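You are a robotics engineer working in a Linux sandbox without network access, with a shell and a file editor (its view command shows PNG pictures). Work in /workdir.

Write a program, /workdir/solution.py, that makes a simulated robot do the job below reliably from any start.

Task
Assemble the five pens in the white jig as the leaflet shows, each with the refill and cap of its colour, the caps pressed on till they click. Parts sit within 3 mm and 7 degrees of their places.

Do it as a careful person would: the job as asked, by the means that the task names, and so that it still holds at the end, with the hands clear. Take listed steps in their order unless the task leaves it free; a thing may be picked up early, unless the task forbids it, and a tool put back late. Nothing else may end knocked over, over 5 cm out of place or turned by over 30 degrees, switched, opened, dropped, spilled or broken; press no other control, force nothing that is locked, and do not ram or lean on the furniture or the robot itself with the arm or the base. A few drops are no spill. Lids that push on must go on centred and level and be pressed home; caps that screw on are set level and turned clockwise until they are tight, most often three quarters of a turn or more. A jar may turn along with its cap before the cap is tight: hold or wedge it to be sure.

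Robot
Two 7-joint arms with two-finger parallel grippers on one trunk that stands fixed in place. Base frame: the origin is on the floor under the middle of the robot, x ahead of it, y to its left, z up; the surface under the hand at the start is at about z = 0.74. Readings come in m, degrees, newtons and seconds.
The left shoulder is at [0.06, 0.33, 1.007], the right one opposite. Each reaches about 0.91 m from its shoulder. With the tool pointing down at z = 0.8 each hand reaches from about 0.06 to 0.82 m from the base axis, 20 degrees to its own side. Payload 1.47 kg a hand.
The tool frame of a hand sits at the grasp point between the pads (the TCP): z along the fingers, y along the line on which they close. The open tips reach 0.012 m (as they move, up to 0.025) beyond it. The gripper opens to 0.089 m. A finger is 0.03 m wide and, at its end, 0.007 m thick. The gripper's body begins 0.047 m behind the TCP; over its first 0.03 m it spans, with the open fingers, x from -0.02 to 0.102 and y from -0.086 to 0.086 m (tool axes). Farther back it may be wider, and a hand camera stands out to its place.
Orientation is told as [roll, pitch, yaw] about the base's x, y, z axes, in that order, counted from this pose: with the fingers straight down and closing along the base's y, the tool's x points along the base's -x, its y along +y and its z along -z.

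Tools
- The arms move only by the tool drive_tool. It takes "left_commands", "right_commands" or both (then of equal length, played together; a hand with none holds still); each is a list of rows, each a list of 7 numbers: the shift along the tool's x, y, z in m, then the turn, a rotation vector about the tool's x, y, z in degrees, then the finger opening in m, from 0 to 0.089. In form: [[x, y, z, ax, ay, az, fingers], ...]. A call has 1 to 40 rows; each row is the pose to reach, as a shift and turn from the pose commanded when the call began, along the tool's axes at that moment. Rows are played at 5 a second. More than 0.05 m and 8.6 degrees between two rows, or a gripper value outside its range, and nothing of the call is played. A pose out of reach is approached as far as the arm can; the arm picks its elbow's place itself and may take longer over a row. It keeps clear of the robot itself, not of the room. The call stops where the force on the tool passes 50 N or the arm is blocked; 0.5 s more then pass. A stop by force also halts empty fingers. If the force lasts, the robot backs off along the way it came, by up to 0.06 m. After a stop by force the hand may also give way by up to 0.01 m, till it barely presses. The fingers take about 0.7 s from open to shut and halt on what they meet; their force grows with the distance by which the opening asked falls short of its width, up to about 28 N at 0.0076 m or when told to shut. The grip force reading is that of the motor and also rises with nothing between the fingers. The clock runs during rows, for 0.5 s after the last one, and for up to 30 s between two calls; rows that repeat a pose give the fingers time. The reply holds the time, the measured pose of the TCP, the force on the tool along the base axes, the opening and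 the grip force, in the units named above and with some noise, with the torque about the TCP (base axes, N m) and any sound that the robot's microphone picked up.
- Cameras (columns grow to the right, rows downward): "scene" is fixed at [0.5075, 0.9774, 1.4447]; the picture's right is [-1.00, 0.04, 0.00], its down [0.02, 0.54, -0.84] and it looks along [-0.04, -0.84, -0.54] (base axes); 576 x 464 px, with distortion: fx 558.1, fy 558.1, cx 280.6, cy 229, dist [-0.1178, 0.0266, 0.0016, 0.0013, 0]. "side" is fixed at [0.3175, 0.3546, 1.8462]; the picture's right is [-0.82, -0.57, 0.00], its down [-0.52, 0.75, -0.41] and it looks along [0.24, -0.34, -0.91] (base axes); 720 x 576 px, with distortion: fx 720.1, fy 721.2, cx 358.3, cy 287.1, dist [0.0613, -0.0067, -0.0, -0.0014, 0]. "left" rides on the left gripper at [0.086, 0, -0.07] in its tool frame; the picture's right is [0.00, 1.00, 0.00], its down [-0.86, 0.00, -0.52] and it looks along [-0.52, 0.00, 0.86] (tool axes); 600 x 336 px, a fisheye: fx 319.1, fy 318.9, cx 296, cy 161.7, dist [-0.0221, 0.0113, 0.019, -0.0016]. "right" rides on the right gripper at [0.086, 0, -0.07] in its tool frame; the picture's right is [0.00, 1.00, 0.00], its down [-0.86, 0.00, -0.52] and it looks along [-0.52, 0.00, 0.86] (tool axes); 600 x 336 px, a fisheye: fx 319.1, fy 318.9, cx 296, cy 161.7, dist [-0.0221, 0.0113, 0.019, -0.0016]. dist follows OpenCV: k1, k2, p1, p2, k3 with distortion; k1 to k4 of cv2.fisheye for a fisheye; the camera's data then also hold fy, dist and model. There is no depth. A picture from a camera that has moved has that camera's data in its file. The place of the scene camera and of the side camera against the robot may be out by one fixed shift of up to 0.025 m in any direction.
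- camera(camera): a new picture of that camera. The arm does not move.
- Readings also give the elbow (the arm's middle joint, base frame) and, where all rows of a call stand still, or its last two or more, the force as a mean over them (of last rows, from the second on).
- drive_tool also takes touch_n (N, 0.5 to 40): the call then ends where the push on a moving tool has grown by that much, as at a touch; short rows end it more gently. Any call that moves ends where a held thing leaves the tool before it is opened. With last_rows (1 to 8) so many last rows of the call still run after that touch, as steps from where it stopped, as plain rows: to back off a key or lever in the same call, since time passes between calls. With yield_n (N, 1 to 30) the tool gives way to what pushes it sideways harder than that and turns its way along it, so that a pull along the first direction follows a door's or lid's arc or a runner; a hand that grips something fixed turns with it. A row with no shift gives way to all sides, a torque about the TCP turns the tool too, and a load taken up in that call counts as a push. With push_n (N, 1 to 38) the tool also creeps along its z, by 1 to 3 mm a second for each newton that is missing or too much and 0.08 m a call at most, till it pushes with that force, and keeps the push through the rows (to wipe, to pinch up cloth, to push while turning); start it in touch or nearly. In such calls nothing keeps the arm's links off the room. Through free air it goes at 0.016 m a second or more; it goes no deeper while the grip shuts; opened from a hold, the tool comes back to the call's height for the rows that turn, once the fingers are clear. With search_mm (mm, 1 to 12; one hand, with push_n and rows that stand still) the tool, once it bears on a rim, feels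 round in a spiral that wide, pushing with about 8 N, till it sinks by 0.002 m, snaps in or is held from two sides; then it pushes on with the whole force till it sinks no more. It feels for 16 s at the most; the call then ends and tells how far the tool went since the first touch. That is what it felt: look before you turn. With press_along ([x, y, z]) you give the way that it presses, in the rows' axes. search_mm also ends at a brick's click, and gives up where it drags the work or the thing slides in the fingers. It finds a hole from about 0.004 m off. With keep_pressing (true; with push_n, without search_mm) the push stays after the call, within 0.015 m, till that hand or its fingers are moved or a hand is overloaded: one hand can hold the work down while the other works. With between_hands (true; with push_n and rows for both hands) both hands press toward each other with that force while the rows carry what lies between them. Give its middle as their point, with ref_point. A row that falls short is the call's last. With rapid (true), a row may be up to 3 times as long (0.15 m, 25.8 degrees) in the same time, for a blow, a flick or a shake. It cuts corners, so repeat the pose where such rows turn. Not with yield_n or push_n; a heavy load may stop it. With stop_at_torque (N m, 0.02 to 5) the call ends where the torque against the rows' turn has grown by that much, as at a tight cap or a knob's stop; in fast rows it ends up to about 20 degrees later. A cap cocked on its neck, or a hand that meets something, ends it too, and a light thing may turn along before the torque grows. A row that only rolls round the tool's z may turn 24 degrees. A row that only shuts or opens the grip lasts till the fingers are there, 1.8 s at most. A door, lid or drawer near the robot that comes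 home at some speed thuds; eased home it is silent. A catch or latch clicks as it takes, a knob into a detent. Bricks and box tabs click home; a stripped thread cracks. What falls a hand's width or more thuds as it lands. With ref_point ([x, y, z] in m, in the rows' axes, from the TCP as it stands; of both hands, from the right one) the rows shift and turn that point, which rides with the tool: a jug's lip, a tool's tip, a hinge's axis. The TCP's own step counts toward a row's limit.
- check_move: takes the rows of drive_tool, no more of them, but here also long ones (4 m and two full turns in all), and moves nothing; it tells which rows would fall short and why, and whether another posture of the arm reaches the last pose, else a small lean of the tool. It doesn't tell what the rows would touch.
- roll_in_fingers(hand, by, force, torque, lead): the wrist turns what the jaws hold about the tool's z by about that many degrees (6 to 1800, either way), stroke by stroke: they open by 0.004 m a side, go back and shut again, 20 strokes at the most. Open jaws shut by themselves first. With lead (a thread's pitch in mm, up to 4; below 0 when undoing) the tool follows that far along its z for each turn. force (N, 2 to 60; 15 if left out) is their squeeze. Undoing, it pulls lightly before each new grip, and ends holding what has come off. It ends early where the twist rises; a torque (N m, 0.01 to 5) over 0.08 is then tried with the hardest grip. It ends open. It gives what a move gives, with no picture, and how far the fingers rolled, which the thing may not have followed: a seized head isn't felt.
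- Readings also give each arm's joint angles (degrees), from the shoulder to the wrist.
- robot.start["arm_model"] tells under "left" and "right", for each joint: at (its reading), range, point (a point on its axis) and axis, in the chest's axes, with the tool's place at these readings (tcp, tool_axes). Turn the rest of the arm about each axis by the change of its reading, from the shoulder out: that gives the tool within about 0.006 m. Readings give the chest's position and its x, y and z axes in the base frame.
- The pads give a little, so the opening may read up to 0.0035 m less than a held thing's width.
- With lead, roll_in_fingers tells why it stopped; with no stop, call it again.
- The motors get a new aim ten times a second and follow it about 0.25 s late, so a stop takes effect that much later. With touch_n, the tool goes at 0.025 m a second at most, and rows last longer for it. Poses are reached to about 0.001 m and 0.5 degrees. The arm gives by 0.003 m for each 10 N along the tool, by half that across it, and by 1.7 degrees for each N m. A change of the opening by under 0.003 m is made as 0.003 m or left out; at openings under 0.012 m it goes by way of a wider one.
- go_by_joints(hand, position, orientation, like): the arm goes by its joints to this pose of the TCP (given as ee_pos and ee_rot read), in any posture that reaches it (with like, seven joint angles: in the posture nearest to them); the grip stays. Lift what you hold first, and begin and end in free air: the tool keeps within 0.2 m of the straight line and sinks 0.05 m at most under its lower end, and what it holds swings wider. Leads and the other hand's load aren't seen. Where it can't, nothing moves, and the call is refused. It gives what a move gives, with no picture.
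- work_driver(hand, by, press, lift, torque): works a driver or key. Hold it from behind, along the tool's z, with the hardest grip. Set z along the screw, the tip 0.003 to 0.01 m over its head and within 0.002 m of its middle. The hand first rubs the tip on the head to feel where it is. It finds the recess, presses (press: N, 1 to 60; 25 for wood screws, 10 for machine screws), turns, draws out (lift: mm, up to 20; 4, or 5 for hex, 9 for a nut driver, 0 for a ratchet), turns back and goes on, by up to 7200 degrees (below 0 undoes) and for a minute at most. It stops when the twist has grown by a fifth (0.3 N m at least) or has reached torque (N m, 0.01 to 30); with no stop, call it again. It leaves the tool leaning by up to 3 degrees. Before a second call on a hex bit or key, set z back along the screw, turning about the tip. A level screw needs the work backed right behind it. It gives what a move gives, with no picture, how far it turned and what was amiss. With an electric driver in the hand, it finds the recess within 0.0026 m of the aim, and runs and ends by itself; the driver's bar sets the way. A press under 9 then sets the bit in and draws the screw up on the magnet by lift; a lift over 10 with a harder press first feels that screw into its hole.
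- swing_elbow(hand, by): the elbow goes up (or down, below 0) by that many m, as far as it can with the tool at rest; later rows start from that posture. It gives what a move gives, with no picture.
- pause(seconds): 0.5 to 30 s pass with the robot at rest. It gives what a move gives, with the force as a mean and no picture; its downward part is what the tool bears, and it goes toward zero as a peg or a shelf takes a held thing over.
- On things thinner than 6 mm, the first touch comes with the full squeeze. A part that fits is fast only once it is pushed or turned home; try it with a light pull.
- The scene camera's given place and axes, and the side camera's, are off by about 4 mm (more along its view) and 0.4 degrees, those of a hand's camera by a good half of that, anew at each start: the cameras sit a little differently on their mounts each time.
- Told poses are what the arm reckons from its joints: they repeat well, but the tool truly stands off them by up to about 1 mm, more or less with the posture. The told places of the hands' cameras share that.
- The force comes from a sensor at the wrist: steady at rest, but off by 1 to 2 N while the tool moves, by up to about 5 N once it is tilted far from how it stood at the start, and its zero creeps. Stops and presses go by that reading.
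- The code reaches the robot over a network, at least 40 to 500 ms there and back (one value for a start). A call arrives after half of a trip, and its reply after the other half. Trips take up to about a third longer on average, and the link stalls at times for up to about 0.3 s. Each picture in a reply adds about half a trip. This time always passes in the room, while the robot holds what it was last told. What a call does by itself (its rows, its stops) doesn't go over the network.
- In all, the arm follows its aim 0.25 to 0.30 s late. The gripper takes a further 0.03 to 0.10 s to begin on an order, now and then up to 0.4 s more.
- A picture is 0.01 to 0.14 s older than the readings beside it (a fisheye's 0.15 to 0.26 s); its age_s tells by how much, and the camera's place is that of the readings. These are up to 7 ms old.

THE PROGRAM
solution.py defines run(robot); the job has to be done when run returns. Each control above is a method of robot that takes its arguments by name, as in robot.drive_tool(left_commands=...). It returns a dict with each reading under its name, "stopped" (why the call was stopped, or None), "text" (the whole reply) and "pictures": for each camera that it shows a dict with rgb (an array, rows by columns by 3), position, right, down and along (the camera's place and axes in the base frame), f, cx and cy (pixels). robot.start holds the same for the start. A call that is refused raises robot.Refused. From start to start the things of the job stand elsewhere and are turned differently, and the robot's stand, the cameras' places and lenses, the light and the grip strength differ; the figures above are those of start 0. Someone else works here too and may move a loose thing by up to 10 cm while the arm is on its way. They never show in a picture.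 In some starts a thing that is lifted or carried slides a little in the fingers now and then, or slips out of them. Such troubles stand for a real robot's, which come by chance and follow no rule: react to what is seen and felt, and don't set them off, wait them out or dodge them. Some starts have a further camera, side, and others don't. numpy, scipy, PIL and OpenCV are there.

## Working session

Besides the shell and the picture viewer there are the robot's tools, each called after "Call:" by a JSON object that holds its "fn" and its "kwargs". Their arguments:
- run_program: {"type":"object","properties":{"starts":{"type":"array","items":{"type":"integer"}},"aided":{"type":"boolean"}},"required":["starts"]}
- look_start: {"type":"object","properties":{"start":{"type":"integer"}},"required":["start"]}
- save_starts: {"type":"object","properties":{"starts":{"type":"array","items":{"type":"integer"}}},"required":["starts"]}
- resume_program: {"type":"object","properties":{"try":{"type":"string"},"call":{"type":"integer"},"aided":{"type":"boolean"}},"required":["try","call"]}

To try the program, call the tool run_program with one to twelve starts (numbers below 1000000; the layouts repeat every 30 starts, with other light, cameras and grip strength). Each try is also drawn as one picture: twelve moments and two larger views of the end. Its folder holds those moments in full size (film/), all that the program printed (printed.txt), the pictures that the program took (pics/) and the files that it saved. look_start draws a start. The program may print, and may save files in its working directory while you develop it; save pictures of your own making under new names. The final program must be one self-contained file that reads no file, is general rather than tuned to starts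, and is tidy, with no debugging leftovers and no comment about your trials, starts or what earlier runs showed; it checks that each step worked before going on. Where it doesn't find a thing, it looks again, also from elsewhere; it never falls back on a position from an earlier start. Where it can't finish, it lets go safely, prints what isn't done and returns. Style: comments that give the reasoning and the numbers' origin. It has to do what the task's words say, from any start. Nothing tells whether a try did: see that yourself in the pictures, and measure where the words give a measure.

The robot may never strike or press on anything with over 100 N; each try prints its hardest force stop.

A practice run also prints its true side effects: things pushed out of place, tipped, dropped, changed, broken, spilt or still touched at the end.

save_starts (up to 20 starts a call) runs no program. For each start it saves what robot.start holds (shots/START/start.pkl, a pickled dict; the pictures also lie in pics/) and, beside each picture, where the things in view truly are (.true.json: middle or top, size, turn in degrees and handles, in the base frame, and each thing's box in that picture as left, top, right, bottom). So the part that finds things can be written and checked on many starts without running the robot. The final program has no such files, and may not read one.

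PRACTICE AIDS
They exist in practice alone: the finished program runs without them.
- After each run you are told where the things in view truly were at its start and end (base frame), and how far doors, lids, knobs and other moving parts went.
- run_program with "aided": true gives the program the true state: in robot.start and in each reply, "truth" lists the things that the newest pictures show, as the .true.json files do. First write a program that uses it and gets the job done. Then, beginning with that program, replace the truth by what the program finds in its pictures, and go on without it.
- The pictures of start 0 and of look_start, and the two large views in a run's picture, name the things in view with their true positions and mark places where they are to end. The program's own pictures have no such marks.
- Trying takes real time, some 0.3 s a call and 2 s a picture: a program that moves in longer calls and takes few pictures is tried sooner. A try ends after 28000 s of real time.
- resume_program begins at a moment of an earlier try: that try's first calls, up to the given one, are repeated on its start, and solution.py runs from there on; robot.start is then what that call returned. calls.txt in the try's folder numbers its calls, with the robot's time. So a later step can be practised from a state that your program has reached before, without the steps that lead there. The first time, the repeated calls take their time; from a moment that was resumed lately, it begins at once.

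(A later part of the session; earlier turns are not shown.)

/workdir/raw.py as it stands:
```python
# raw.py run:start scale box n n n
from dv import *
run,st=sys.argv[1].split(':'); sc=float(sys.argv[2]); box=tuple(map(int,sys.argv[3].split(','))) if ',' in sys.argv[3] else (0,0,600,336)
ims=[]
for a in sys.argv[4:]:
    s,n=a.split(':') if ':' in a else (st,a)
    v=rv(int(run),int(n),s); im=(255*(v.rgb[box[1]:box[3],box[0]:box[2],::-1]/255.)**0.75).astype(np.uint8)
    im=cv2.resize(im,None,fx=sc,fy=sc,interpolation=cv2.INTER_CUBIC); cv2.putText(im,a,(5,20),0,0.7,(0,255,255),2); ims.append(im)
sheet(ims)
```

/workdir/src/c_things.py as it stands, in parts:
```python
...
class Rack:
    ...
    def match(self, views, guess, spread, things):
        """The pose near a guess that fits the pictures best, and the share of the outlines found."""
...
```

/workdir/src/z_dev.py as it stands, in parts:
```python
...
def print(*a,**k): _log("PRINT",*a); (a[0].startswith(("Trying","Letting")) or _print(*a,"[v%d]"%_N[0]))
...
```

View /workdir/tmp/a.png

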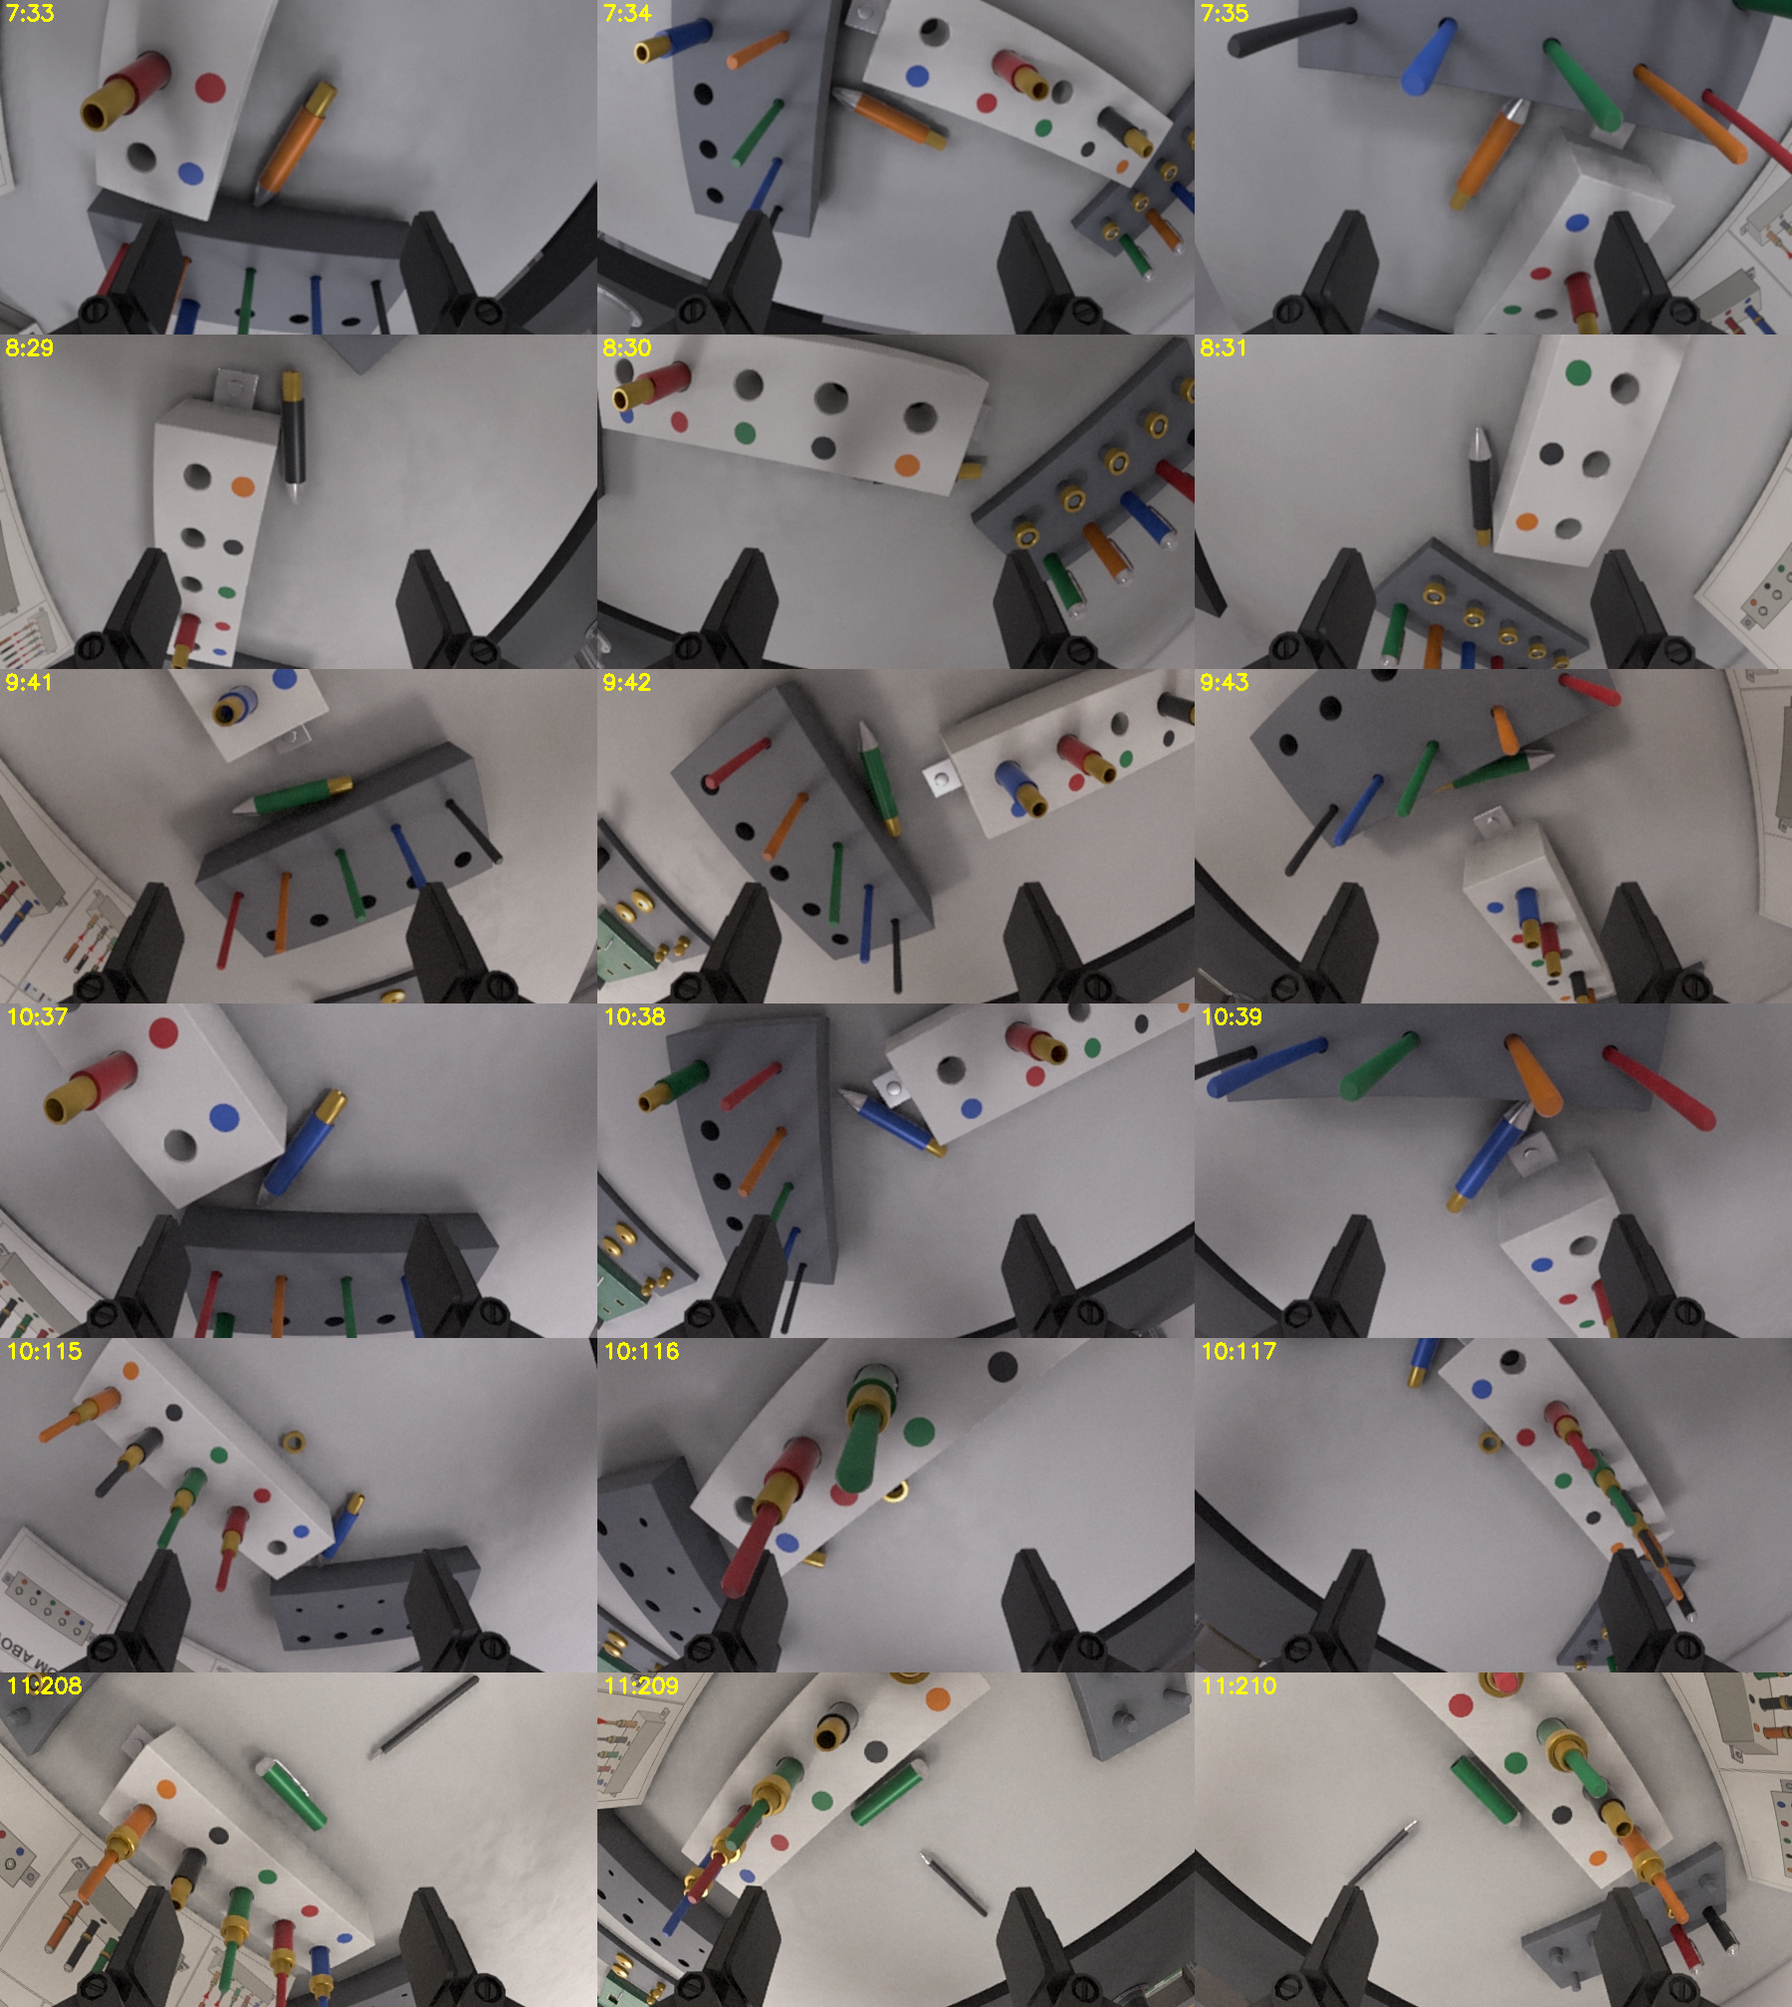

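```bash
cd /workdir && cat > lg.py <<'EOF'
# lg.py run:start t0 t1 [width]  : compact log excerpt
import sys,re,glob
run,st=sys.argv[1].split(':'); t0,t1=map(float,sys.argv[2:4]); W=int(sys.argv[4]) if len(sys.argv)>4 else 170
for l in open(glob.glob('/workdir/runs/%03d_start%s/log.txt'%(int(run),st))[0]):
    m=re.match(r' *([\d.]+) ',l)
    if m and t0<=float(m[1])<=t1 and len(l.split())>1:
        l=re.sub(r'J \[.*?\]','',l) if len(sys.argv)<6 else l
        print(re.sub(r' +',' ',l.strip()).replace(' of pen','').replace(' the ',' ').replace('{} ','')[:W])
EOF
python3 lg.py 20:11 805.2 823; python3 lg.py 20:11 874.5 898; echo; python3 lg.py 20:9 1001.2 1029;  echo; python3 lg.py 20:8 975.7 993; echo;  python3 lg.py 20:12 1116.6 1137;  python3 lg.py 20:12 1188 1215
```

```text
805.2 . dr 17 [0.4575, -0.0245, 0.8282] [0.0, -0.1, -51.9] F [0.4, -0.8, 0.2] op 0.0889
805.2 look 104 left [ 0.4578 -0.0245 0.8282] [0.0, -0.1, -51.9]
805.2 strays 101 ['the refill 4[lost mid [ 0.4574 -0.0257 0.7435] ax [-0.03 -1. -0. ]]'] (4.2s)
805.2 seek refill 4 -> True refill 4[loose mid [ 0.4574 -0.0257 0.7435] ax [-0.03 -1. -0. ]]true-est [-0.4 -0.3 -0.5] tilt 90 yaw 178.0 (8.7s)
805.2 plan refill 4 -> (25.48, left, Hold(foot [26.2 0. 61.4] lean 45.0 side 0.0 st 55), 0.01, -91.93, -55) (0.2s)
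812.8 . dr 11 [0.4574, -0.025, 0.98] [0.0, -0.1, -51.9] F [0.6, -0.6, 0.4] op 0.0889
817.8 . dr 21 [0.4569, -0.0386, 0.801] [-0.1, 45.2, -91.9] F [0.2, -1.7, 0.9] op 0.0156
817.8 look 105 left [ 0.4572 -0.0386 0.801 ] [-0.1, 45.2, -91.9]
817.8 locate refill 4 0.96 dfoot [-0. -0.6 0. ] dtop [ 0. -0.6 -0. ] tilt 90.0 true-est [-0.4 0.3 -0.5] tilt 90 yaw 178.0
819.5 . dr 3 [0.457, -0.0387, 0.8025] [-0.1, 45.1, -91.9] F [0.4, -1.7, 1.2] op 0.0156
821.8 drive dr 9 {'touch_n': 4} [0.4572, -0.0395, 0.7754] [0.2, 44.6, -91.7] F [-0.1, -1.5, 0.9] op 0.0156 stopped in row 8 (left hand): force on tool changed by as much
821.8 TROUBLE fingers met something above refill 4
874.5 . dr 17 [0.4571, -0.0248, 0.8277] [0.0, 0.1, -51.9] F [0.9, -0.6, 0.2] op 0.0885
874.5 look 113 left [ 0.4574 -0.0248 0.8277] [0.0, 0.1, -51.9]
874.5 strays 110 ['the refill 4[lost mid [ 0.4574 -0.0259 0.7434] ax [-0.03 -1. -0.01]]'] (10.6s)
874.5 seek refill 4 -> True refill 4[loose mid [ 0.4574 -0.0259 0.7434] ax [-0.03 -1. -0.01]]true-est [-0.4 -0.1 -0.4] tilt 90 yaw 178.0 (18.0s)
874.5 plan refill 4 -> (25.63, left, Hold(foot [26.2 0. 61.4] lean 45.0 side 0.0 st 55), 0.01, -91.84, -55) (0.1s)
888.6 . dr 11 [0.4569, -0.0241, 0.9805] [0.0, 0.0, -51.9] F [0.8, -0.8, 0.2] op 0.0885
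894.1 . dr 21 [0.4564, -0.0394, 0.8018] [0.1, 45.2, -91.7] F [0.2, -2.0, 1.1] op 0.0152
894.1 look 114 left [ 0.4567 -0.0394 0.8018] [0.1, 45.2, -91.7]
894.1 locate refill 4 0.96 dfoot [-0.1 -0.7 -0. ] dtop [-0.2 -0.7 0. ] tilt 90.3 true-est [-0.3 0.5 -0.4] tilt 90 yaw 178.0
895.9 . dr 3 [0.4564, -0.0394, 0.8019] [0.1, 45.2, -91.7] F [0.2, -2.0, 1.1] op 0.0152
898.0 drive dr 9 {'touch_n': 4} [0.4573, -0.0399, 0.7795] [-0.3, 45.4, -92.0] F [0.0, -1.8, 1.2] op 0.0152 stopped in row 7 (left hand): force on tool changed by as much
898.0 TROUBLE fingers met something above refill 4

1001.2 . dr 16 [0.4745, 0.0774, 0.8578] [-0.1, 0.2, -41.4] F [-0.6, 0.3, -0.8] op 0.0887
1001.2 look 145 left [0.474 0.0778 0.8578] [-0.1, 0.2, -41.4]
1001.2 strays 142 ['the ring 1[lost mid [0.4735 0.0777 0.744 ] ax [-0. 0. 1.]]', 'the ring 1[lost mid [0.5139 0.1892 0.7477] ax [0.14 0.84 0.53]]'] (3.2s)
1001.2 seek ring 1 -> True ring 1[loose mid [0.4735 0.0777 0.744 ] ax [-0. 0. 1.]]true-est [ 0.5 -0.7 0. ] tilt 180 yaw -93.0 (7.8s)
1001.2 plan ring 1 -> (22.45, right, Hold(foot [ 2.1 0. 32.8] lean 28.0 side 0.0 st 5), 0.01, 0, 5) (6.5s)
1014.1 . dr 11 [0.4739, 0.0777, 1.0003] [-0.1, 0.0, -41.5] F [-0.6, 0.2, -0.8] op 0.0887
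1016.6 . go 0 [0.3607, 0.3991, 1.0594] [0.0, 0.1, -11.8] F [-0.7, 0.1, -0.5] op 0.0887
1021.1 . dr 19 [0.4587, 0.0781, 0.7918] [0.1, -27.8, 0.3] F [0.3, -0.3, -0.5] op 0.0268
1021.1 look 146 right [0.4587 0.0781 0.7918] [0.1, -27.8, 0.3]
1021.1 locate ring 1 1.00 dfoot [-0.4 0. 0. ] dtop [-0.4 0. 0. ] tilt 0.0 true-est [ 0.9 -0.8 0. ] tilt 180 yaw -93.0
1023.0 . dr 3 [0.4599, 0.0779, 0.792] [0.1, -27.8, -0.3] F [0.2, 0.0, -0.8] op 0.0268
1025.1 drive dr 7 {'touch_n': 4} [0.4593, 0.0773, 0.7701] [-0.1, -28.3, -0.2] F [0.3, 0.0, -0.8] op 0.0268
1025.1 look 147 right [0.4593 0.0773 0.7701] [-0.1, -28.3, -0.2]
1025.1 locate ring 1 0.99 dfoot [-0.8 0.2 0. ] dtop [-0.8 0.2 0. ] tilt 0.0 true-est [ 1.7 -0.9 0. ] tilt 180 yaw -93.0
1026.9 . dr 1 [0.4593, 0.0776, 0.7707] [-0.1, -28.3, -0.2] F [0.1, 0.3, 0.0] op 0.0
1028.1 . dr 1 [0.4592, 0.0776, 0.7705] [-0.1, -28.3, -0.2] F [0.4, -0.4, -1.0] op 0.0268
1028.1 TROUBLE fingers missed ring 1

975.7 . dr 18 [0.4742, -0.1851, 0.8277] [-0.2, 0.1, 9.4] F [-0.5, 1.2, 0.8] op 0.0889
975.7 look 136 right [ 0.4742 -0.1851 0.8277] [-0.2, 0.1, 9.4]
975.7 strays 133 ['the ring 3[lost mid [ 0.4727 -0.1846 0.744 ] ax [0. 0. 1.]]', 'the ring 3[lost mid [ 0.5002 -0.1961 0.7485] ax [ 0.96 0.28 -0. ]]'] (3.6s)
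975.7 seek ring 3 -> True ring 3[loose mid [ 0.4727 -0.1846 0.744 ] ax [0. 0. 1.]]true-est [-0.7 0.6 0. ] tilt 0 yaw -73.0 (6.0s)
975.7 plan ring 3 -> (9.996, right, Hold(foot [ 0. 0. 25.8] lean -0.0 side 0.0 st 5), 0.01, -120, -50) (2.2s)
984.4 . dr 9 [0.4745, -0.1848, 0.935] [-0.2, 0.1, 9.4] F [-0.3, 1.3, -0.2] op 0.0889
990.0 . dr 24 [0.4717, -0.1838, 0.7881] [-0.1, 0.4, -119.9] F [-0.5, 1.4, 0.2] op 0.0273
990.0 look 137 right [ 0.4717 -0.1838 0.7881] [-0.1, 0.4, -119.9]
990.0 locate ring 3 1.00 dfoot [ 0.2 -0.2 0. ] dtop [ 0.2 -0.2 0. ] tilt 0.0 true-est [-0.9 0.8 0. ] tilt 0 yaw -73.0
991.8 . dr 3 [0.4737, -0.1849, 0.7881] [-0.3, -0.1, -119.8] F [-0.4, 1.3, 0.5] op 0.0273

1116.6 . dr 17 [0.4706, -0.2839, 0.8517] [-0.1, 0.2, -3.7] F [-0.1, -1.0, 0.3] op 0.0887
1116.6 look 137 right [ 0.4706 -0.2839 0.8517] [-0.1, 0.2, -3.7]
1116.6 strays 134 ['the ring 3[lost mid [ 0.471 -0.2817 0.758 ] ax [0. 0. 1.]]'] (2.6s)
1116.6 seek ring 3 -> True ring 3[loose mid [ 0.471 -0.2817 0.758 ] ax [0. 0. 1.]]true-est [0. 0.7 0. ] tilt 0 yaw -99.0 (5.0s)
1116.6 plan ring 3 -> (86.87, right, Hold(foot [ 0. 0. 25.8] lean -0.0 side 0.0 st 5), 0.01, -30, -45) (7.9s)
1130.1 . dr 7 [0.471, -0.2834, 0.9354] [0.0, 0.1, -3.7] F [0.3, -0.8, 0.4] op 0.0887
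1133.1 . dr 10 [0.4708, -0.2826, 0.8015] [0.0, -0.1, -29.8] F [-0.7, -0.5, 0.5] op 0.0264
1133.1 look 138 right [ 0.4708 -0.2826 0.8015] [0.0, -0.1, -29.8]
1133.1 locate ring 3 0.92 dfoot [-0.4 -0.1 0. ] dtop [-0.4 -0.1 0. ] tilt 0.0 true-est [0.4 0.8 0. ] tilt 0 yaw -99.0
1135.4 . dr 3 [0.4708, -0.2811, 0.8014] [0.1, -0.2, -29.8] F [-0.2, -0.6, 0.5] op 0.0264
1137.0 drive dr 7 {'touch_n': 4} [0.4715, -0.2811, 0.7959] [0.0, -0.2, -29.9] F [-0.1, -0.7, 1.0] op 0.0264 stopped in row 3 (right hand): force on tool changed by as muc
1137.0 TROUBLE fingers met something above ring 3
1188.0 . dr 18 [0.4704, -0.2823, 0.8521] [0.2, 0.2, -3.2] F [-0.5, -0.9, 0.5] op 0.0887
1188.0 look 146 right [ 0.4704 -0.2823 0.8521] [0.2, 0.2, -3.2]
1188.0 strays 143 ['the ring 3[lost mid [ 0.471 -0.2817 0.758 ] ax [ 0. -0. 1.]]'] (2.5s)
1188.0 seek ring 3 -> True ring 3[loose mid [ 0.471 -0.2817 0.758 ] ax [ 0. -0. 1.]]true-est [-0. 0.7 0. ] tilt 0 yaw -99.0 (7.0s)
1188.0 plan ring 3 -> (92.04, right, Hold(foot [ 2.4 0. 33.9] lean 32.0 side 0.0 st 5), 0.01, -85, 10) (7.9s)
1201.5 . dr 7 [0.4705, -0.2821, 0.9352] [-0.1, 0.2, -3.2] F [-0.6, -0.8, 0.2] op 0.0887
1206.1 . dr 18 [0.4697, -0.2654, 0.8057] [0.0, -31.8, -85.0] F [-1.0, -0.3, 1.3] op 0.0264
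1206.1 look 147 right [ 0.4697 -0.2654 0.8057] [0.0, -31.8, -85.0]
1206.1 locate ring 3 0.93 dfoot [-0.3 -0.4 0. ] dtop [-0.3 -0.4 0. ] tilt 0.0 true-est [0.2 1.1 0. ] tilt 0 yaw -99.0
1208.4 . dr 3 [0.4696, -0.2669, 0.8055] [0.4, -32.2, -85.2] F [-1.0, -0.4, 1.3] op 0.0264
1210.8 drive dr 7 {'touch_n': 4} [0.4696, -0.2658, 0.7845] [-0.4, -32.1, -84.8] F [-1.0, -0.3, 1.3] op 0.0264
1210.8 look 148 right [ 0.4696 -0.2658 0.7845] [-0.4, -32.1, -84.8]
1210.8 locate ring 3 0.83 dfoot [0.3 0.5 0. ] dtop [0.3 0.5 0. ] tilt 0.0 true-est [-0. 0.6 0. ] tilt 0 yaw -99.0
1213.1 drive dr 1 [0.4699, -0.2655, 0.7856] [-0.4, -32.1, -84.8] F [-0.6, 0.2, 3.1] op 0.0
1214.7 . dr 1 [0.4696, -0.2659, 0.784] [-0.4, -32.1, -84.8] F [-1.0, 0.0, 1.2] op 0.0267
1214.7 TROUBLE fingers missed ring 3
```

```bash
cd /workdir && python3 lg.py 20:6 1201.8 1245 150 | grep -v "locate \(ring\|barrel\)"; python3 lg.py 20:6 1280 1342 150 | grep -v '^[0-9.]* \. \|look'; echo;  python3 lg.py 20:7 1024 1075 150 | grep -E "plan|pick|sight_held|drive"; python3 lg.py 20:7 1104 1250 150 | grep -E "plan|pick|sight_held|seek|snap|push|press"
```

```text
1201.8 . dr 18 [0.2417, 0.0427, 0.8016] [-0.1, -0.1, 22.5] F [0.4, 0.3, -0.1] op 0.0887
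1201.8 look 170 left [0.2419 0.043 0.8016] [-0.1, -0.1, 22.5]
1201.8 strays 167 ['the cap 2[lost mid [0.2496 0.0422 0.747 ] ax [ 0.99 -0.17 0. ]]'] (3.4s)
1201.8 seek cap 2 -> True cap 2[loose mid [0.2496 0.0422 0.747 ] ax [ 0.99 -0.17 0. ]] (48.6s)
1201.8 plan cap 2 -> (18.15, left, Hold(foot [ 7.3 0. 36.5] lean 45.0 side 0.0 st 24), 0.01, -369.9, -75) (0.1s)
1208.5 . dr 13 [0.2422, 0.0424, 0.9801] [0.2, 0.1, 22.5] F [0.5, 0.4, -0.1] op 0.0887
1212.9 . dr 19 [0.2501, 0.0419, 0.8044] [-0.2, 45.0, -10.1] F [0.4, 0.6, 0.5] op 0.0236
1212.9 look 171 left [0.2503 0.0422 0.8044] [-0.2, 45.0, -10.1]
1212.9 locate cap 2 1.00 dfoot [0.4 0.2 0. ] dtop [ 0.4 0.2 -0. ] tilt 90.0
1214.3 . dr 3 [0.2502, 0.0423, 0.8057] [-0.2, 45.0, -10.1] F [0.9, 0.5, 0.3] op 0.0236
1216.8 drive dr 10 {'touch_n': 4} [0.2503, 0.0421, 0.7685] [0.4, 44.8, -9.7] F [0.6, 0.9, 1.1] op 0.0236 stopped in row 10 (left hand): force on tool 
1217.8 . dr 1 [0.2503, 0.0421, 0.7685] [0.4, 44.8, -9.7] F [0.8, 0.6, 0.9] op 0.0143
1217.8 pick cap 2 -> None Hold(foot [ 6.8 -0. 37.1] lean 45.2 side 0.0 st 24) (0.1s)
1221.4 . dr 15 [0.2505, 0.0425, 0.9804] [-0.3, 44.9, -10.1] F [0.8, 0.8, 0.0] op 0.0143
1226.8 . dr 24 [0.3307, 0.0512, 0.9801] [-0.2, 0.1, 107.9] F [0.8, 0.4, 0.0] op 0.0143
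1232.2 . dr 24 [0.4421, 0.0628, 0.9802] [-0.4, 0.2, -89.6] F [0.9, 0.4, 0.3] op 0.0139
1236.4 . dr 18 [0.5323, 0.0415, 0.918] [0.4, -45.3, -75.4] F [0.3, 0.3, -0.6] op 0.0139
1236.4 look 172 left [0.5325 0.0418 0.918 ] [0.4, -45.3, -75.4]
1236.4 locate cap 2 1.00 dfoot [-0.6 0.1 -0. ] dtop [-0.7 0.3 -0. ] tilt 0.4
1236.4 sight_held -> None Hold(foot [ 7. -0.6 36.9] lean 45.0 side -0.0 st 24) (0.0s)
1236.4 locate refill 2 0.93 dfoot [-0.2 -0.1 0. ] dtop [-0.7 3.2 -0.1] tilt 3.4 true-est [ 1. -1.4 0.1] tilt 3 yaw -123.0
1238.0 . dr 3 [0.5338, 0.0458, 0.9026] [0.0, -44.9, -75.0] F [0.4, 0.2, -0.2] op 0.0139
1240.0 drive dr 20 {'touch_n': 4} [0.5337, 0.0447, 0.8913] [0.0, -44.9, -75.1] F [0.9, -1.0, 0.2] op 0.0139 stopped in row 7 (left hand): force on too
1241.4 . dr 4 [0.5329, 0.0462, 0.9033] [0.0, -44.9, -75.0] F [0.7, 0.5, -0.6] op 0.0139
1242.6 . dr 3 [0.5324, 0.0406, 0.9177] [-0.3, -45.3, -74.9] F [0.4, 0.3, -0.4] op 0.0139
1242.6 look 173 left [0.5326 0.0409 0.9177] [-0.3, -45.3, -74.9]
1242.6 locate cap 2 1.00 dfoot [ 0.5 0.3 -0.4] dtop [ 0.5 0.3 -0.4] tilt 0.4
1242.6 sight_held -> None Hold(foot [ 7.4 0. 37.1] lean 45.0 side -0.1 st 24) (0.0s)
1242.6 locate refill 2 0.93 dfoot [ 0. -0. -0.] dtop [-0.8 3.3 -0.1] tilt 3.5 true-est [ 0.4 -2.6 0.1] tilt 3 yaw -123.0
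1244.1 . dr 3 [0.5334, 0.0467, 0.9033] [0.3, -44.9, -74.7] F [0.5, 0.1, -0.7] op 0.0139
1292.0 drive dr 11 {'touch_n': 3} [0.3776, -0.0212, 0.7696] [0.0, 44.4, -179.7] F [0.7, 0.3, 0.4] op 0.0139 stopped in row 10 (left hand): force on to
1293.0 put_down -> None (0.0s)
1314.0 strays 179 ['the cap 2[lost mid [ 0.3785 -0.0214 0.747 ] ax [-1. -0.04 0. ]]'] (4.6s)
1341.9 strays 183 ['the cap 2[lost mid [ 0.378 -0.0214 0.747 ] ax [-1. -0.03 0. ]]'] (3.8s)
1341.9 seek cap 2 -> True cap 2[loose mid [ 0.378 -0.0214 0.747 ] ax [-1. -0.03 0. ]] (8.6s)
1341.9 plan cap 2 -> (14.76, left, Hold(foot [ 7.3 0. 36.5] lean 45.0 side 0.0 st 24), 0.01, -178, -75) (0.2s)

1024.0 plan cap 2 -> (18.1, left, Hold(foot [ 7.3 0. 36.5] lean 45.0 side 0.0 st 24), 0.01, -179.1, -105) (0.2s)
1047.5 drive dr 10 {'touch_n': 4} [0.4775, -0.122, 0.7688] [0.4, 44.9, -178.9] F [-0.7, 0.1, 3.4] op 0.024
1048.4 drive dr 1 [0.4777, -0.1218, 0.7692] [0.4, 45.0, -178.8] F [-0.6, 1.1, 4.3] op 0.0141
1048.4 pick cap 2 -> None Hold(foot [ 6.1 0. 37.5] lean 45.0 side -0.0 st 24) (0.1s)
1059.0 sight_held -> None Hold(foot [ 6.1 0.3 37.7] lean 44.9 side -0.1 st 24) (0.0s)
1062.8 drive dr 20 {'touch_n': 4} [0.6437, -0.0613, 0.8864] [0.3, -44.9, -105.2] F [0.3, -1.3, 0.8] op 0.0141 stopped in row 9 (left hand): force on t
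1065.6 sight_held -> None Hold(foot [ 6.1 0.2 37.6] lean 45.0 side -0.1 st 24) (0.0s)
1069.4 drive dr 20 {'touch_n': 4} [0.6441, -0.0602, 0.8879] [0.1, -44.9, -105.1] F [0.5, -1.2, 0.7] op 0.0141 stopped in row 9 (left hand): force on t
1072.1 sight_held -> None Hold(foot [ 6.2 0.7 37.7] lean 44.9 side -0.1 st 24) (0.0s)
1164.2 seek cap 2 -> True cap 2[loose mid [ 0.4791 -0.1202 0.747 ] ax [-1. 0.01 -0. ]] (8.0s)
1164.2 plan cap 2 -> (15.7, right, Hold(foot [ 7.3 0. 36.5] lean 45.0 side 0.0 st 24), 0.01, -180.4, -5) (0.2s)
1186.2 pick cap 2 -> None Hold(foot [ 7.1 -0. 37.9] lean 44.9 side -0.0 st 24) (0.2s)
1201.6 sight_held -> None Hold(foot [ 6.6 0.5 37.7] lean 43.7 side 0.1 st 24) (0.0s)
1228.0 drive dr 2 [0.6392, -0.0797, 0.9094] [0.1, -0.2, 5.2] F [0.1, 0.7, 13.8] op 0.0 snap
1230.0 press -> None (0.0s)
1231.5 push cap 2 -> True (0.0s)
1231.5 plan cap 4 -> (2.608, right, Hold(foot [ 0. 0. 46.8] lean -0.0 side 0.0 st 37), 0.01, -12.89, 0.3014) (0.0s)
1241.8 pick cap 4 -> None Hold(foot [-0.3 0. 46.9] lean -0.2 side 0.0 st 37) (0.4s)
```

```bash
cd /workdir && python3 raw.py 20:6 1 - 6:167 6:168 6:169 6:171 6:172 6:173 6:187 6:188 6:189 7:161 7:162 7:163 11:105 8:164 8:165
```

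```text
(no output)
```

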